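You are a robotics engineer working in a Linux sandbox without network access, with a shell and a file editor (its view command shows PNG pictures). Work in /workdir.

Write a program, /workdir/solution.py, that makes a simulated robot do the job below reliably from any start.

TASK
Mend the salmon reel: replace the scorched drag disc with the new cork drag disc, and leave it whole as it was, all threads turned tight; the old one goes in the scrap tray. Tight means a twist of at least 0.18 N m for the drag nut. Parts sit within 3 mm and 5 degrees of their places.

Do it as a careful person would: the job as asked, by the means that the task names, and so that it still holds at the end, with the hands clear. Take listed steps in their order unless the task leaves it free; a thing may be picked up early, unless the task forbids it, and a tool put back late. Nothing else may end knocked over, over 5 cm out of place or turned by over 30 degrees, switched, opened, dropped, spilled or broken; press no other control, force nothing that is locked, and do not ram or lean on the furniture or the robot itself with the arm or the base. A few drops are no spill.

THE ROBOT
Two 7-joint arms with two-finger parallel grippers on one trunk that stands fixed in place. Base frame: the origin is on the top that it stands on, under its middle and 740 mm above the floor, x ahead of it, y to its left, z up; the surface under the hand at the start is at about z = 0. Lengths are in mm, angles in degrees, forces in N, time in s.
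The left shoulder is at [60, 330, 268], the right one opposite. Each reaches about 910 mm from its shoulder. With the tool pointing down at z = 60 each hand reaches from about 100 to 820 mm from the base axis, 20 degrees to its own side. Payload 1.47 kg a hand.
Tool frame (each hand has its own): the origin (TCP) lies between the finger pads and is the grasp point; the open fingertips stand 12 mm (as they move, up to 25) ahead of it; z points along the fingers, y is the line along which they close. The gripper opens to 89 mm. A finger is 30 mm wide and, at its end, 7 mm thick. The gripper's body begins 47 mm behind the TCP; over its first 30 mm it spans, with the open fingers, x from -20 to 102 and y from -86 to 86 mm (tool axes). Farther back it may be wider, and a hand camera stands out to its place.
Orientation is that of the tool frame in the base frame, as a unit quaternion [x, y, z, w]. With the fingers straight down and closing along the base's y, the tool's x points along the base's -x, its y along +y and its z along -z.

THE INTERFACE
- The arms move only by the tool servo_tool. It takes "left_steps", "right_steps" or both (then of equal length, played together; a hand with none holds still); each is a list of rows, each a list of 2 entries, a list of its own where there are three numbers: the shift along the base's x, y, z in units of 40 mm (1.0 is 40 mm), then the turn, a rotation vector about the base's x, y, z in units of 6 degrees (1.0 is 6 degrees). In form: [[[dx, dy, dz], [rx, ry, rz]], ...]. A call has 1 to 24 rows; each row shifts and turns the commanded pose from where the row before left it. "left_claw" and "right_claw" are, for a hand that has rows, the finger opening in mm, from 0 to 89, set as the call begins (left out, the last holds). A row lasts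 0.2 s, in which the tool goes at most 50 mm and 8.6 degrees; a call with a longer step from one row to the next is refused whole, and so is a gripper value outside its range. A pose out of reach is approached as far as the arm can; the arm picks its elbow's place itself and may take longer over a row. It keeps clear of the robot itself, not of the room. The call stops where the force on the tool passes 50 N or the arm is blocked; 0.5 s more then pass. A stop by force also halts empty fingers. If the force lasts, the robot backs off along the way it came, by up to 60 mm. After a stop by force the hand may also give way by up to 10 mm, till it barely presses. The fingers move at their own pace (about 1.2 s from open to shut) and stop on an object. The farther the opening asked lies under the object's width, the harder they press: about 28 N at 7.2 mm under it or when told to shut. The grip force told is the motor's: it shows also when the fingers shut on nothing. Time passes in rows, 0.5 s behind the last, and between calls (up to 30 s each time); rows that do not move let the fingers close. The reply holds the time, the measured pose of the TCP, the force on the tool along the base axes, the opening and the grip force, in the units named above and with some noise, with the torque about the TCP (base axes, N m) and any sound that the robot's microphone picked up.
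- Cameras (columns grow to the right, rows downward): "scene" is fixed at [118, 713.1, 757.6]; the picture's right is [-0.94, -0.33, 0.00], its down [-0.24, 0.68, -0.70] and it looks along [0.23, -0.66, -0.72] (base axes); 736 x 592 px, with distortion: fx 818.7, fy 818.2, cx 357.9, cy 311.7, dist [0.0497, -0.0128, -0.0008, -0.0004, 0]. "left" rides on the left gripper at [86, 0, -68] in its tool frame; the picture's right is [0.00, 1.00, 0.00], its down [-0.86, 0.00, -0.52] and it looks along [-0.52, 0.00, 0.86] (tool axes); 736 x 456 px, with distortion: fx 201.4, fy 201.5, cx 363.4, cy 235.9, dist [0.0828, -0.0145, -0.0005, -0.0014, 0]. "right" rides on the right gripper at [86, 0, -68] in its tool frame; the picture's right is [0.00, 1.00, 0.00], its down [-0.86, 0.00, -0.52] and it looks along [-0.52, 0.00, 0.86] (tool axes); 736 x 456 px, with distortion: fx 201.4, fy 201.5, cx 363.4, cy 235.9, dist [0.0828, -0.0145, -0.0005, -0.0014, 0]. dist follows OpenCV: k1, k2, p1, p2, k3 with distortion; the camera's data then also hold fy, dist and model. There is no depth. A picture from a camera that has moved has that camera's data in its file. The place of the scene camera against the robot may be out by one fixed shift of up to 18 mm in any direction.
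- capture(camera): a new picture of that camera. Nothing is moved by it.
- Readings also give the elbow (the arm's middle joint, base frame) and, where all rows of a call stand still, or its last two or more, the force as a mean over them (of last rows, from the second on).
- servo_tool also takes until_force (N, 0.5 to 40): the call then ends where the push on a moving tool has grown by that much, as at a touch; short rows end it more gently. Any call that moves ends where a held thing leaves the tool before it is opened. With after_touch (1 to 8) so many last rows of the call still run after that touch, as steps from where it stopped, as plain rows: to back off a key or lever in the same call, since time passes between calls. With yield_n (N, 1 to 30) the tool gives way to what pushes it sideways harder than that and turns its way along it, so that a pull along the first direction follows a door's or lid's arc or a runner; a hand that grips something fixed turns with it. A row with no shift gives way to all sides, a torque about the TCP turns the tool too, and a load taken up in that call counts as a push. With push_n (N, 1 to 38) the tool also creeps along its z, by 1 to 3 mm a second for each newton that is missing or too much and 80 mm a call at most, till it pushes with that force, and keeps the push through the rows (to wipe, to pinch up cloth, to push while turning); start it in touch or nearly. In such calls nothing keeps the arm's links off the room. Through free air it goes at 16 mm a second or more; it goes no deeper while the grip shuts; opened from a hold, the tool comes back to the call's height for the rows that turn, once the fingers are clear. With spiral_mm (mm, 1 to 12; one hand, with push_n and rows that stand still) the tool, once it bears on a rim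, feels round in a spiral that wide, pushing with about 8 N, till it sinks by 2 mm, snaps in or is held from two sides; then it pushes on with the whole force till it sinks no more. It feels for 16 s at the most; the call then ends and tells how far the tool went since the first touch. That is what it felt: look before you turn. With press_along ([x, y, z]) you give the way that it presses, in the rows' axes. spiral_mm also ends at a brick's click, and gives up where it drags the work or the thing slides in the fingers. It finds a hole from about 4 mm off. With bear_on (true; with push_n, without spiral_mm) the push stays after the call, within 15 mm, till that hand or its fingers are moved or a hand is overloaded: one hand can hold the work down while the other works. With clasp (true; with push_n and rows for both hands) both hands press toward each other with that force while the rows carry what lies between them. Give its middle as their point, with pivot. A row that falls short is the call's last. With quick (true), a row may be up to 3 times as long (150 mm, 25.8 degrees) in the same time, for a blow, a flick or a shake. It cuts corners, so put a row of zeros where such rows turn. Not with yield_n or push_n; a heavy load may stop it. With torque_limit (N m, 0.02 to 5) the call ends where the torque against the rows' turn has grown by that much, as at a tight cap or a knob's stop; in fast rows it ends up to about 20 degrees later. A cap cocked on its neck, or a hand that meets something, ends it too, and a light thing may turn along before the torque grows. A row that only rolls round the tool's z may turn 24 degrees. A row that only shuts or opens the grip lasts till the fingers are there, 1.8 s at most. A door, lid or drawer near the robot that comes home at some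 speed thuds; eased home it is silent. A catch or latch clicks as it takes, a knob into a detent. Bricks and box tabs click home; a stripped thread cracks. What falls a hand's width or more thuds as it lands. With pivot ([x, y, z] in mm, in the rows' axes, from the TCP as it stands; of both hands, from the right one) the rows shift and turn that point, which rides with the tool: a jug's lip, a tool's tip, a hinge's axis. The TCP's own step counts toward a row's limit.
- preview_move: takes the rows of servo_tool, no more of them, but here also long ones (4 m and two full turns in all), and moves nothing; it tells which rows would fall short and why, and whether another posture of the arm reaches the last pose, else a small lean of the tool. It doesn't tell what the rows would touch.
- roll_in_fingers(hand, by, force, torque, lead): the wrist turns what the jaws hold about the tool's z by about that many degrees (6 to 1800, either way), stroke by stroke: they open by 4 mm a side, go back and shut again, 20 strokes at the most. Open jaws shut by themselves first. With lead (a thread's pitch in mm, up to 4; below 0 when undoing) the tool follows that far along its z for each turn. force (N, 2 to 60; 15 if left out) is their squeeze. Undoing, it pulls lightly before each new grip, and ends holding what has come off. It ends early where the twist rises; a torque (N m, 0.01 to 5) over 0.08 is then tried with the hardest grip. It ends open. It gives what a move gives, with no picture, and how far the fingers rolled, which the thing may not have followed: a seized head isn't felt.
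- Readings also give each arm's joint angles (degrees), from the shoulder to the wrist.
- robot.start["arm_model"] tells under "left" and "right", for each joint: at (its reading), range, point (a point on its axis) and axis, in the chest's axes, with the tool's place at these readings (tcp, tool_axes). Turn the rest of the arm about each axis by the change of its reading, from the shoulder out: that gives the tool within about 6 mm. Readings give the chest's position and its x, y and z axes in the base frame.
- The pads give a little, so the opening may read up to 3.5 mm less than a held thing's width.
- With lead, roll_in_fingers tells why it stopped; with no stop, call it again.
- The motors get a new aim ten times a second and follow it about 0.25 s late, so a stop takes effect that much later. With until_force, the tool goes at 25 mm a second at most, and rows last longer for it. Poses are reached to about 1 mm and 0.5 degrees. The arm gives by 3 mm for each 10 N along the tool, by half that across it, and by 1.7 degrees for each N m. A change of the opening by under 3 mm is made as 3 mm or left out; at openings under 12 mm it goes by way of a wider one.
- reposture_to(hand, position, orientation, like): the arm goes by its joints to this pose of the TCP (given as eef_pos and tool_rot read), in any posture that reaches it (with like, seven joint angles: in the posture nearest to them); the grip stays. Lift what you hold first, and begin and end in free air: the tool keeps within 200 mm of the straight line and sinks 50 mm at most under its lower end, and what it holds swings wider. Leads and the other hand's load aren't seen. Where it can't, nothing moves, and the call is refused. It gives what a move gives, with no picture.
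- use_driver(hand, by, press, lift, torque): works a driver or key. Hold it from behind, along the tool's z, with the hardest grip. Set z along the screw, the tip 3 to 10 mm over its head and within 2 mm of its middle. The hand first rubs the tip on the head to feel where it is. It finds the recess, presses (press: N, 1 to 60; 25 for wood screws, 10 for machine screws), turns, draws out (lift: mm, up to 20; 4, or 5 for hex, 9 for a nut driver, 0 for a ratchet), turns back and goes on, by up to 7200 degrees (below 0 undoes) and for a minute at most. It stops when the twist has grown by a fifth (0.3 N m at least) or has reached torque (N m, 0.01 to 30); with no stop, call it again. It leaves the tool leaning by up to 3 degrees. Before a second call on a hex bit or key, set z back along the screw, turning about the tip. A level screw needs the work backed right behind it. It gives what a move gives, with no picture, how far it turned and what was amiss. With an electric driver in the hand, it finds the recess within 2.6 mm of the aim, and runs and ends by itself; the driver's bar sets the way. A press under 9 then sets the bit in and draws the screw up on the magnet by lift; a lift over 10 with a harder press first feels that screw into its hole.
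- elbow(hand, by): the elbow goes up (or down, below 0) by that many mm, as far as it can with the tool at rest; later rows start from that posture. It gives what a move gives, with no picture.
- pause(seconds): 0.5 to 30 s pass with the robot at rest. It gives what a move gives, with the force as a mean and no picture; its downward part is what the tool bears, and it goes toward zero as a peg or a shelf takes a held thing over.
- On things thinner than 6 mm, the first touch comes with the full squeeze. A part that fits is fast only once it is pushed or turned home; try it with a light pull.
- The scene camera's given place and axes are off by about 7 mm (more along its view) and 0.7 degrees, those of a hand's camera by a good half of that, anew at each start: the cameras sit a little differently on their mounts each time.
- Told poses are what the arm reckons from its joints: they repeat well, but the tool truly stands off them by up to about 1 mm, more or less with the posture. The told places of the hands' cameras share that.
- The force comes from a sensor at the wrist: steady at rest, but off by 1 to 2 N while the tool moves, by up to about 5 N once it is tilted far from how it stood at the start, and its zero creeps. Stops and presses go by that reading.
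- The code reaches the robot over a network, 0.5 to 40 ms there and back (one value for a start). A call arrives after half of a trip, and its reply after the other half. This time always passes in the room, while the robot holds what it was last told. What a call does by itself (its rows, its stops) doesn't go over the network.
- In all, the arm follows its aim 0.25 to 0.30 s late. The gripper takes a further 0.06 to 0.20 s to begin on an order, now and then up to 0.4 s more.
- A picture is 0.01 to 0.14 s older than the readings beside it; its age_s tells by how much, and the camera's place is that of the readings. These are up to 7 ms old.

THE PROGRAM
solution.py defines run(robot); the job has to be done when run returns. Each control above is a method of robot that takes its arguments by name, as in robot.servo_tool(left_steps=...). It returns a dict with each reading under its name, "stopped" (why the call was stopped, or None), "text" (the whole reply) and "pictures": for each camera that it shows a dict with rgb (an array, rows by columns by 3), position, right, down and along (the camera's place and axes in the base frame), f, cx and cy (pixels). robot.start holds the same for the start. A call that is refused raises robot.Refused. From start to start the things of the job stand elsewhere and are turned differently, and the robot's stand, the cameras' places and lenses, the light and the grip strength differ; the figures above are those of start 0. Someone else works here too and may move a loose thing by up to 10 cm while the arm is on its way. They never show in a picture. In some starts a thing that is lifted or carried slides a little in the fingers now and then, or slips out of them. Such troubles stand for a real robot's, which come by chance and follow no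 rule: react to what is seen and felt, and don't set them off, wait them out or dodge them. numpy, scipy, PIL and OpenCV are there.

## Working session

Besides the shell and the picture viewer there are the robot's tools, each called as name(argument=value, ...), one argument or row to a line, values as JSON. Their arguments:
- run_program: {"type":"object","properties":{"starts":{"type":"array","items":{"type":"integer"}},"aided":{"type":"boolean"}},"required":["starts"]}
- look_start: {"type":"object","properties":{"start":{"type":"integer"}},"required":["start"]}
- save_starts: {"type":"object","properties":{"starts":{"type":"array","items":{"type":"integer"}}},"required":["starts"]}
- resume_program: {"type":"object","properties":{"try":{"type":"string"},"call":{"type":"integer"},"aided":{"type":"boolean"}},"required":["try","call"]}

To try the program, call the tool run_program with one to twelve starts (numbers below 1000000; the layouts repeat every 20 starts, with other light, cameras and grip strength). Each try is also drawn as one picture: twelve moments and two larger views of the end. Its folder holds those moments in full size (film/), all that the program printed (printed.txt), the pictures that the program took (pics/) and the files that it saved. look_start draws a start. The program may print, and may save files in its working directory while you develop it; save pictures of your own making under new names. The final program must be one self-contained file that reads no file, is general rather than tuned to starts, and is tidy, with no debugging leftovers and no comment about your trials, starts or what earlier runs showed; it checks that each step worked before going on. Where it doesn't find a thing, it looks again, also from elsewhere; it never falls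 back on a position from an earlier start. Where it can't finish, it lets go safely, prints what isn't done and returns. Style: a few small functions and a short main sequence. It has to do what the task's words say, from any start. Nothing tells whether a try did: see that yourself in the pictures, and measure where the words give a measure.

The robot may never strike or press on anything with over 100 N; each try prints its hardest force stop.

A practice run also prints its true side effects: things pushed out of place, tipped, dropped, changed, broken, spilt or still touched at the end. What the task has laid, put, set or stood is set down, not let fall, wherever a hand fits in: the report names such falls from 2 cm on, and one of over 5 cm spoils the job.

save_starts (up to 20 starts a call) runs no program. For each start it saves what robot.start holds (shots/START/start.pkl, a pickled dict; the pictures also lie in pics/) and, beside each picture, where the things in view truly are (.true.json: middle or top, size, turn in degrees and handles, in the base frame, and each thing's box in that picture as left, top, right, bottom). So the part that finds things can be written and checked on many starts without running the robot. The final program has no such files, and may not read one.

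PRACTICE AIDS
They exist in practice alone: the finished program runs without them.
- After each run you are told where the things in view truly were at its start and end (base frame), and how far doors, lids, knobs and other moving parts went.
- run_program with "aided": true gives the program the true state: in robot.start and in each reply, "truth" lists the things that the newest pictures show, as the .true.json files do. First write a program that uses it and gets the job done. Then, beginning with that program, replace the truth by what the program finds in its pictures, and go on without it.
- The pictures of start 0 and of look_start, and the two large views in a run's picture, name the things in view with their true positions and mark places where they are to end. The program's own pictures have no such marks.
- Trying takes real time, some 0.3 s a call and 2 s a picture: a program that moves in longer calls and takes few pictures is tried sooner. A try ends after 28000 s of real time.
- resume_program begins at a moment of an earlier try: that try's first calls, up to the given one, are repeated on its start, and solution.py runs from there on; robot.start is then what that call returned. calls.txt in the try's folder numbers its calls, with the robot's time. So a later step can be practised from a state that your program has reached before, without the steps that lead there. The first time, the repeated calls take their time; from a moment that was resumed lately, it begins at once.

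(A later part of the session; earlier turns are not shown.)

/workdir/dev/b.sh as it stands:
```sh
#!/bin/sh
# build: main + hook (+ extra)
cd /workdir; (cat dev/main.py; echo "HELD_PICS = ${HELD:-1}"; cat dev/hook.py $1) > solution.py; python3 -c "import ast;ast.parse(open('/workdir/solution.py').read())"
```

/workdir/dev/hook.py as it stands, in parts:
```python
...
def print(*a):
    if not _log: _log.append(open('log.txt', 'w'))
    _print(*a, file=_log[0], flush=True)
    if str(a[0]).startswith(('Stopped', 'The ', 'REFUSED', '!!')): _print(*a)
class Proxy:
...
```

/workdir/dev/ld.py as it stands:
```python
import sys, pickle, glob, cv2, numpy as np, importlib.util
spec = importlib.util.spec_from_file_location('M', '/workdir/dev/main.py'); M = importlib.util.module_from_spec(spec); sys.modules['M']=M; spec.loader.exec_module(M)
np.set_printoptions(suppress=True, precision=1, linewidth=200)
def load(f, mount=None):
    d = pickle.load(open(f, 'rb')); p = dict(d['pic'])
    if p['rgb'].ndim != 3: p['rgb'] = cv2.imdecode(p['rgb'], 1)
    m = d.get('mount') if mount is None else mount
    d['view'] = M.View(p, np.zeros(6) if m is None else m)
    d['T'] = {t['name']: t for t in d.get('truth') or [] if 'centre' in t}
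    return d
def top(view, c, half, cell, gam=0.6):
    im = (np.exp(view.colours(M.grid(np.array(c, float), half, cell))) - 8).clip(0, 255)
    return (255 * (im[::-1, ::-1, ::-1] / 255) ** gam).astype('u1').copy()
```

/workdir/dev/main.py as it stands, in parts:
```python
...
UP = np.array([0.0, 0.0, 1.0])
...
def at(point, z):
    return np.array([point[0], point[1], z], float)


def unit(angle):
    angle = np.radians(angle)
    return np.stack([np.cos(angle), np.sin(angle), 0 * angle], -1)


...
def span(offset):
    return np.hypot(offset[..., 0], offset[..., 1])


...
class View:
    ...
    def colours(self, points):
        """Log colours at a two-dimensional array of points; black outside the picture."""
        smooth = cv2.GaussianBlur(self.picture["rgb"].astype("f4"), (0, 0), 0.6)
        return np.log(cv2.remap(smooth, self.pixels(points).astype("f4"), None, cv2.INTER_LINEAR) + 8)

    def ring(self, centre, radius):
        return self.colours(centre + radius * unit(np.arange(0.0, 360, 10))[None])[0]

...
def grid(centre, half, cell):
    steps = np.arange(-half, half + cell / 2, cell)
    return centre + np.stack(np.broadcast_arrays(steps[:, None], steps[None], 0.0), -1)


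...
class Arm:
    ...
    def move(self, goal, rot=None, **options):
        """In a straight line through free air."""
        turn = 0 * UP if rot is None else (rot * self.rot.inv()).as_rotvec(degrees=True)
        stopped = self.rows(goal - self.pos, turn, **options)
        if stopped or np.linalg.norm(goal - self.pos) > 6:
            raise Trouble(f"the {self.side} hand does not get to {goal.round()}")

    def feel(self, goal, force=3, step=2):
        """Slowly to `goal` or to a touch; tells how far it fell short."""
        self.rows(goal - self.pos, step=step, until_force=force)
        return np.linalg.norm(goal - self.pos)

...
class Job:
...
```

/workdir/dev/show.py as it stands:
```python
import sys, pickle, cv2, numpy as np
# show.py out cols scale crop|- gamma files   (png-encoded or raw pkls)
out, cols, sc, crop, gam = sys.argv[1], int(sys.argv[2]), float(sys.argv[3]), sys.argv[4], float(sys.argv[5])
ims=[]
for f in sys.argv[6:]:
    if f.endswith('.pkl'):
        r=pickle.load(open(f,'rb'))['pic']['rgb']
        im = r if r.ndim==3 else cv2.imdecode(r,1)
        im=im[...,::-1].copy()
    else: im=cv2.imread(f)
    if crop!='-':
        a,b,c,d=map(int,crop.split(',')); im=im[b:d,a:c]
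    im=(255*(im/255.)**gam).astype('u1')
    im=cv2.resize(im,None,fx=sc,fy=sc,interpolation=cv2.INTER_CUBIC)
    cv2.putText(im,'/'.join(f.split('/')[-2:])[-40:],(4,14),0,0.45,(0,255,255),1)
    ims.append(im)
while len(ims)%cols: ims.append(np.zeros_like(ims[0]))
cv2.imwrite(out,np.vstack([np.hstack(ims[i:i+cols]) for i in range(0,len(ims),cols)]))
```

resume_program(
  try="018_start15",
  call=245,
  aided=true,
)

```text
start 15: the program ran to its end; ended at 502 s after 11 calls; force stops 0; side effects: reel spool is still touched; picture: runs/028_start15/film.png
truly, at the start (base frame, mm): cork drag disc middle [256.0, 280.0, 18.0], turned -113.0 degrees; reel spool middle [260.0, 0.0, 64.0], turned -90.0 degrees; thrust collar middle [260.0, 0.0, 84.0], turned -90.0 degrees; drag nut middle [260.0, 0.0, 101.0], turned -90.0 degrees; reel scrap top [330.0, -310.0, 4.0], turned -90.0 degrees; reel leaflet middle [545.0, -125.0, 133.0], turned -97.0 degrees; disc rest middle [256.0, 280.0, 7.0], turned -113.0 degrees; scrap tray middle [330.0, -310.0, 11.0], turned -90.0 degrees
truly, at the end (base frame, mm): cork drag disc middle [256.0, 280.0, 18.0], turned -113.0 degrees; reel spool middle [291.0, 160.0, 168.0], turned -90.0 degrees; thrust collar middle [268.0, -547.0, 5.0], turned -89.0 degrees; drag nut middle [331.0, -469.0, 12.0], turned 33.0 degrees; scorched drag disc middle [282.0, 180.0, 5.0], turned -72.0 degrees; reel scrap top [330.0, -310.0, 4.0], turned -90.0 degrees; disc rest middle [256.0, 280.0, 7.0], turned -113.0 degrees; scrap tray middle [330.0, -310.0, 11.0], turned -90.0 degrees; reel leaflet middle [545.0, -125.0, 133.0], turned -97.0 degrees
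```

```bash
cd /workdir && cut -c1-105 runs/028_start15/log.txt | grep -v -E "leaflet|tray|rest|cork|collar|nut| move "
```

```text
  3   348 r                                    [ 319.7 -420.6  369.9] e[-0.1  0.2] f[-0.5 -0.3  0. ] t-0.
  4   378 r                                    [ 319.7 -420.6  369.9] e[-0.1  0.2] f[-0.5 -0.3  0.2] t0.0
  5   409 r                                    [ 319.7 -420.6  369.9] e[-0.1  0.2] f[-0.3 -0.4  0.1] t0.0
  6   439 r                                    [ 319.7 -420.6  369.9] e[-0.1  0.2] f[ 0.  -0.3  0. ] t0.0
  7   470 r                                    [ 319.7 -420.6  369.9] e[-0.1  0.2] f[-0.1 -0.2  0.1] t0.0
  8   500 r                                    [ 319.7 -420.6  369.9] e[-0.1  0.2] f[-0.2 -0.4  0.1] t0.0
 10 PIC 
      TRUTH reel spool [291. 160. 168.] yaw -90.0 tilt 0
      TRUTH scorched drag disc [282. 180.   5.] yaw -72.0 tilt 0
 11 PIC 
```

```bash
cd /workdir && cat > dev/x4.py <<'E'
def run(robot):
    P = Proxy(robot); j = Job(P); L = j.left
    p0 = L.pos.copy()
    L.feel(p0 + 14 * UP, 15, 5)
    F = []
    for k in range(30):
        rep = robot.pause(seconds=3); F.append(rep['left_wrist_force'][2])
        if 'heard' in rep['text']: print('!! heard at', k)
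    print('!!', F)
    L.feel(at(p0, 172), 15, 5)
    L.move(at(p0, 174) + [0, 130, 0]); P.capture(camera='left')
E
HELD=0 dev/b.sh dev/x4.py
```

```text
(no output)
```

resume_program(
  try="018_start15",
  call=244,
  aided=true,
)

```text
start 15: the program ran to its end; ended at 423 s after 34 calls; force stops 0; side effects: reel spool is still touched; picture: runs/029_start15/film.png
truly, at the start (base frame, mm): cork drag disc middle [256.0, 280.0, 18.0], turned -113.0 degrees; reel spool middle [260.0, 0.0, 64.0], turned -90.0 degrees; thrust collar middle [260.0, 0.0, 84.0], turned -90.0 degrees; drag nut middle [260.0, 0.0, 101.0], turned -90.0 degrees; reel scrap top [330.0, -310.0, 4.0], turned -90.0 degrees; reel leaflet middle [545.0, -125.0, 133.0], turned -97.0 degrees; disc rest middle [256.0, 280.0, 7.0], turned -113.0 degrees; scrap tray middle [330.0, -310.0, 11.0], turned -90.0 degrees
truly, at the end (base frame, mm): cork drag disc middle [256.0, 280.0, 18.0], turned -113.0 degrees; reel spool middle [260.0, 130.0, 142.0], turned -90.0 degrees; thrust collar middle [268.0, -547.0, 5.0], turned -89.0 degrees; drag nut middle [331.0, -469.0, 12.0], turned 33.0 degrees; scorched drag disc middle [260.0, 0.0, 37.0], turned -92.0 degrees; reel scrap top [330.0, -310.0, 4.0], turned -90.0 degrees; disc rest middle [256.0, 280.0, 7.0], turned -113.0 degrees; scrap tray middle [330.0, -310.0, 11.0], turned -90.0 degrees; reel leaflet middle [545.0, -125.0, 133.0], turned -97.0 degrees
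!! [-2.2, -2.4, -2.0, -2.1, -2.3, -2.2, -2.2, -2.4, -2.1, -2.2, -2.2, -1.9, -1.9, -2.1, -1.9, -1.9, -1.9, -2.0, -2.1, -2.0, -2.0, -2.0, -2.0, -1.8, -2.0, -1.9, -1.9, -2.0, -2.1, -1.9]
```

```bash
cd /workdir && python3 dev/show.py dev/a.png 3 1.6 243,130,483,400 0.6 runs/018_start15/{414_r,381_r,316_l,346_l}_locate.pkl runs/018_start15/293_r*.pkl runs/029_start15/*.pkl; ls runs/018_start4/*locate* runs/018_start7/*locate* runs/018_start8/*locate* | tr '\n' ' '
```

```text
runs/018_start4/293_l_locate.pkl runs/018_start4/296_l_locate.pkl runs/018_start4/312_l_locate.pkl runs/018_start4/315_l_locate.pkl runs/018_start4/331_l_locate.pkl runs/018_start4/334_l_locate.pkl runs/018_start4/350_l_locate.pkl runs/018_start4/353_l_locate.pkl runs/018_start7/305_l_locate.pkl runs/018_start7/308_l_locate.pkl runs/018_start7/336_l_locate.pkl runs/018_start7/339_l_locate.pkl runs/018_start7/357_l_locate.pkl runs/018_start7/360_l_locate.pkl runs/018_start7/379_l_locate.pkl runs/018_start7/382_l_locate.pkl runs/018_start7/400_l_locate.pkl runs/018_start7/403_l_locate.pkl runs/018_start7/421_l_locate.pkl runs/018_start7/424_l_locate.pkl runs/018_start8/286_l_locate.pkl runs/018_start8/289_l_locate.pkl runs/018_start8/317_l_locate.pkl runs/018_start8/320_l_locate.pkl runs/018_start8/331_l_locate.pkl runs/018_start8/334_l_locate.pkl runs/018_start8/346_l_locate.pkl runs/018_start8/349_l_locate.pkl runs/018_start8/360_l_locate.pkl runs/018_start8/363_l_locate.pkl runs/018_start8/375_l_locate.pkl runs/018_start8/378_l_locate.pkl 
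```

View /workdir/dev/a.png

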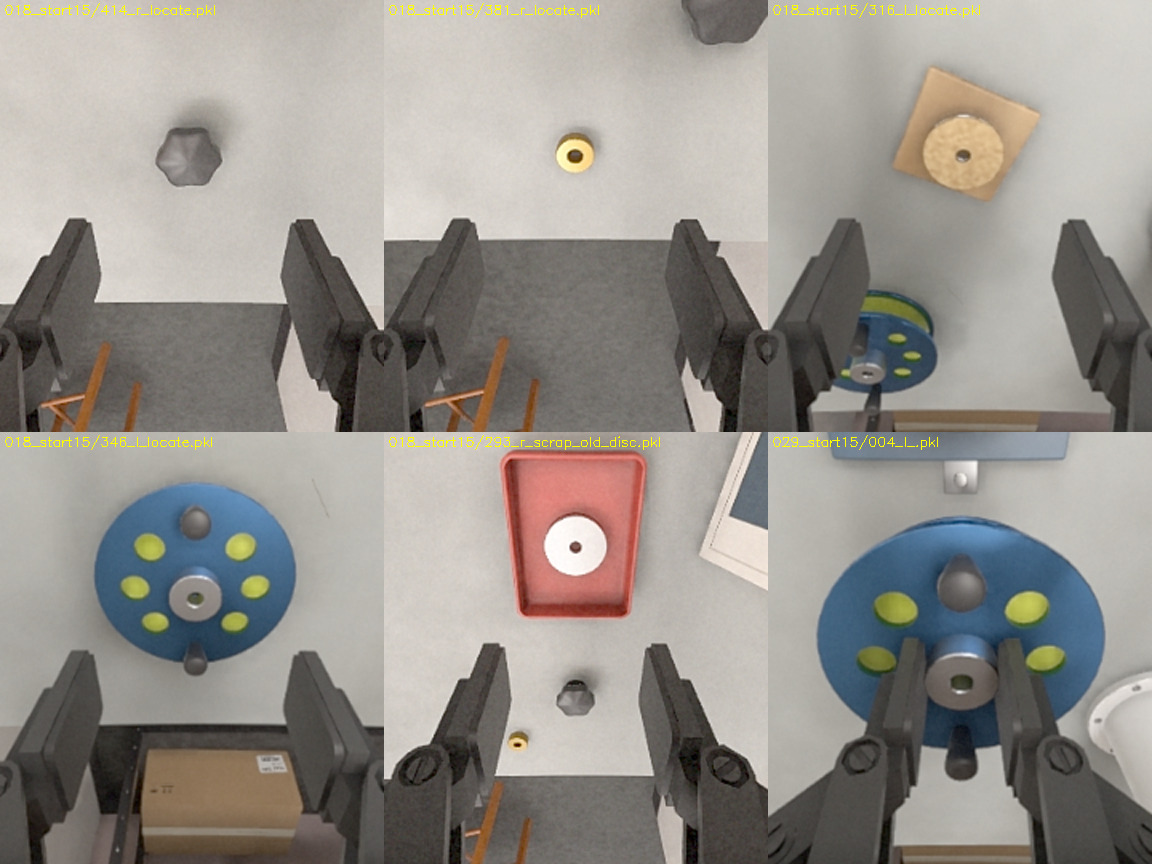

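```bash
cd /workdir && python3 dev/show.py dev/a.png 2 1.5 193,0,543,250 0.6 runs/029_start15/004_l*.pkl runs/023_start15/015_l*.pkl
```

```text
(no output)
```

View /workdir/dev/a.png

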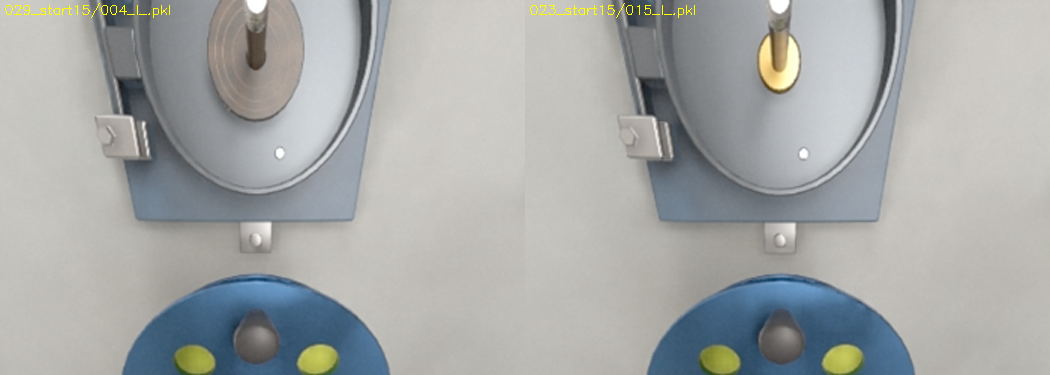

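```bash
cd /workdir && cat > dev/t2.py <<'E'
from ld import *
import re
NAME={'cork drag disc':M.NEW_DISC,'thrust collar':M.COLLAR,'drag nut':M.NUT,'scorched drag disc':M.OLD_DISC,'reel spool':M.SPOOL}
for f in sorted(glob.glob('/workdir/runs/01[68]_*/*_locate.pkl')):
    d=load(f); v=d['view']
    c=[(M.span(np.array(t['centre'])-d['pos']),n) for n,t in d['T'].items() if n in NAME]
    if not c or min(c)[0]>45: print(f[14:],'no truth'); continue
    n=min(c)[1]; t=d['T'][n]; p=NAME[n]
    mark=M.at(t['centre'],t['foot_top_z'][0]+p.face)
    a=np.median(v.colours(M.grid(M.at(v.origin,0),120,10)),axis=(0,1))
    rgb=np.log(v.picture['rgb'][:300].reshape(-1,3)+8.)
    b=np.median(rgb@M.WARM)
    s=f"{f[14:]:34s} {n[:8]} z{d['pos'][2]:.0f} ref {a@M.WARM:.2f} {b:.2f} "
    if p in (M.NEW_DISC,M.COLLAR):
        s+=' '.join(f"r{r}:{np.percentile(v.ring(mark,r)@M.WARM,25)-b:.2f}" for r in (7.5,10,17,18,60))
    if p is M.SPOOL:
        s+=str((v.colours(mark+34*M.unit(t['yaw']+45*np.arange(8.)[None]))[0]@M.YELLOW).round(1))
    if p is not M.NUT: print(s)
E
cd dev && python3 t2.py
```

```text
016_start2/311_l_locate.pkl        cork dra z223 ref 0.00 0.17 r7.5:0.56 r10:0.57 r17:0.58 r18:0.57 r60:-0.00
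016_start2/314_l_locate.pkl        cork dra z112 ref 0.00 0.18 r7.5:0.60 r10:0.60 r17:0.60 r18:0.59 r60:-0.00
016_start2/341_r_locate.pkl        reel spo z226 ref 0.12 0.13 [-0.4  1.1  1.1  1.1  0.   0.9  0.8  0.8]
016_start2/344_r_locate.pkl        reel spo z116 ref 0.13 0.12 [-0.4  1.1  1.1  1.1  0.1  0.7  0.5  0.6]
016_start2/375_r_locate.pkl        thrust c z208 ref 0.11 0.12 r7.5:0.81 r10:0.47 r17:-0.02 r18:-0.02 r60:-0.02
016_start2/378_r_locate.pkl        thrust c z100 ref 0.12 0.12 r7.5:0.87 r10:0.45 r17:-0.02 r18:-0.02 r60:-0.02
016_start7/310_l_locate.pkl        cork dra z222 ref 0.00 0.17 r7.5:0.58 r10:0.59 r17:0.59 r18:0.59 r60:-0.01
016_start7/313_l_locate.pkl        cork dra z113 ref 0.00 0.16 r7.5:0.61 r10:0.60 r17:0.61 r18:0.60 r60:-0.01
016_start7/340_l_locate.pkl no truth
018_start11/293_l_locate.pkl no truth
018_start11/296_l_locate.pkl no truth
018_start11/329_l_locate.pkl no truth
018_start11/332_l_locate.pkl no truth
018_start11/367_r_locate.pkl no truth
018_start11/370_r_locate.pkl no truth
018_start15/313_l_locate.pkl       cork dra z222 ref 0.09 0.07 r7.5:0.57 r10:0.59 r17:0.59 r18:0.58 r60:-0.00
018_start15/316_l_locate.pkl       cork dra z112 ref 0.14 0.07 r7.5:0.61 r10:0.61 r17:0.62 r18:0.61 r60:-0.00
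018_start15/343_l_locate.pkl       reel spo z226 ref 0.07 0.08 [-0.1  1.2  1.2  1.2 -0.4  1.2  1.   0.9]
018_start15/346_l_locate.pkl       reel spo z116 ref 0.07 0.07 [ 0.   1.3  1.2  1.3 -0.4  1.3  1.2  1.1]
018_start15/378_r_locate.pkl       thrust c z210 ref 0.10 0.10 r7.5:0.57 r10:0.43 r17:-0.01 r18:-0.01 r60:-0.01
018_start15/381_r_locate.pkl       thrust c z99 ref 0.11 0.10 r7.5:0.47 r10:0.32 r17:-0.01 r18:-0.01 r60:-0.01
018_start4/293_l_locate.pkl no truth
018_start4/296_l_locate.pkl no truth
018_start4/312_l_locate.pkl no truth
018_start4/315_l_locate.pkl no truth
018_start4/331_l_locate.pkl no truth
018_start4/334_l_locate.pkl no truth
018_start4/350_l_locate.pkl no truth
018_start4/353_l_locate.pkl no truth
018_start7/305_l_locate.pkl        cork dra z222 ref 0.00 0.17 r7.5:0.58 r10:0.59 r17:0.59 r18:0.59 r60:-0.01
018_start7/308_l_locate.pkl        cork dra z112 ref 0.00 0.16 r7.5:0.62 r10:0.60 r17:0.61 r18:0.61 r60:-0.01
018_start7/336_l_locate.pkl        reel spo z226 ref 0.15 0.18 [ 0.   1.2  1.2  1.2 -0.4  1.3  1.1  0.9]
018_start7/339_l_locate.pkl        reel spo z117 ref 0.14 0.17 [ 0.1  1.4  1.2  1.3 -0.3  1.3  1.3  1.1]
018_start7/357_l_locate.pkl        reel spo z226 ref 0.15 0.18 [ 0.1  1.2  1.2  1.2 -0.4  1.3  1.1  0.9]
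018_start7/360_l_locate.pkl        reel spo z117 ref 0.14 0.17 [ 0.1  1.3  1.3  1.3 -0.3  1.3  1.3  1.1]
018_start7/379_l_locate.pkl        reel spo z226 ref 0.15 0.18 [ 0.   1.2  1.2  1.2 -0.4  1.2  1.   0.9]
018_start7/382_l_locate.pkl        reel spo z116 ref 0.14 0.17 [ 0.1  1.4  1.2  1.3 -0.3  1.3  1.2  1.1]
018_start7/400_l_locate.pkl        reel spo z226 ref 0.14 0.18 [ 0.1  1.2  1.2  1.3 -0.4  1.2  1.1  0.9]
018_start7/403_l_locate.pkl        reel spo z116 ref 0.13 0.17 [ 0.1  1.3  1.2  1.4 -0.3  1.3  1.2  1.1]
018_start7/421_l_locate.pkl        reel spo z226 ref 0.15 0.18 [ 0.   1.2  1.2  1.3 -0.4  1.2  1.1  0.9]
018_start7/424_l_locate.pkl        reel spo z116 ref 0.16 0.17 [ 0.1  1.3  1.2  1.3 -0.3  1.3  1.2  1.2]
018_start8/286_l_locate.pkl        cork dra z222 ref 0.19 0.17 r7.5:0.57 r10:0.59 r17:0.59 r18:0.59 r60:-0.00
018_start8/289_l_locate.pkl        cork dra z113 ref 0.25 0.17 r7.5:0.58 r10:0.59 r17:0.59 r18:0.59 r60:-0.02
018_start8/317_l_locate.pkl        reel spo z226 ref 0.16 0.18 [ 0.1  1.3  1.2  1.3 -0.3  1.3  1.1  1. ]
018_start8/320_l_locate.pkl        reel spo z116 ref 0.14 0.18 [ 0.   1.4  1.3  1.3 -0.4  1.4  1.3  1.2]
018_start8/331_l_locate.pkl        reel spo z226 ref 0.16 0.18 [ 0.   1.3  1.2  1.3 -0.4  1.2  1.1  1. ]
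018_start8/334_l_locate.pkl        reel spo z117 ref 0.14 0.18 [ 0.1  1.5  1.3  1.3 -0.3  1.4  1.3  1.2]
018_start8/346_l_locate.pkl        reel spo z226 ref 0.17 0.18 [ 0.   1.3  1.3  1.3 -0.3  1.3  1.1  1. ]
018_start8/349_l_locate.pkl        reel spo z116 ref 0.16 0.18 [ 0.1  1.4  1.3  1.3 -0.4  1.4  1.3  1.2]
018_start8/360_l_locate.pkl        reel spo z226 ref 0.16 0.18 [ 0.1  1.3  1.2  1.3 -0.4  1.3  1.1  1. ]
018_start8/363_l_locate.pkl        reel spo z116 ref 0.15 0.18 [ 0.1  1.4  1.2  1.3 -0.4  1.4  1.3  1.2]
018_start8/375_l_locate.pkl        reel spo z226 ref 0.16 0.18 [ 0.   1.3  1.2  1.3 -0.4  1.3  1.1  1. ]
018_start8/378_l_locate.pkl        reel spo z117 ref 0.14 0.18 [ 0.1  1.4  1.2  1.3 -0.4  1.3  1.3  1.2]
```

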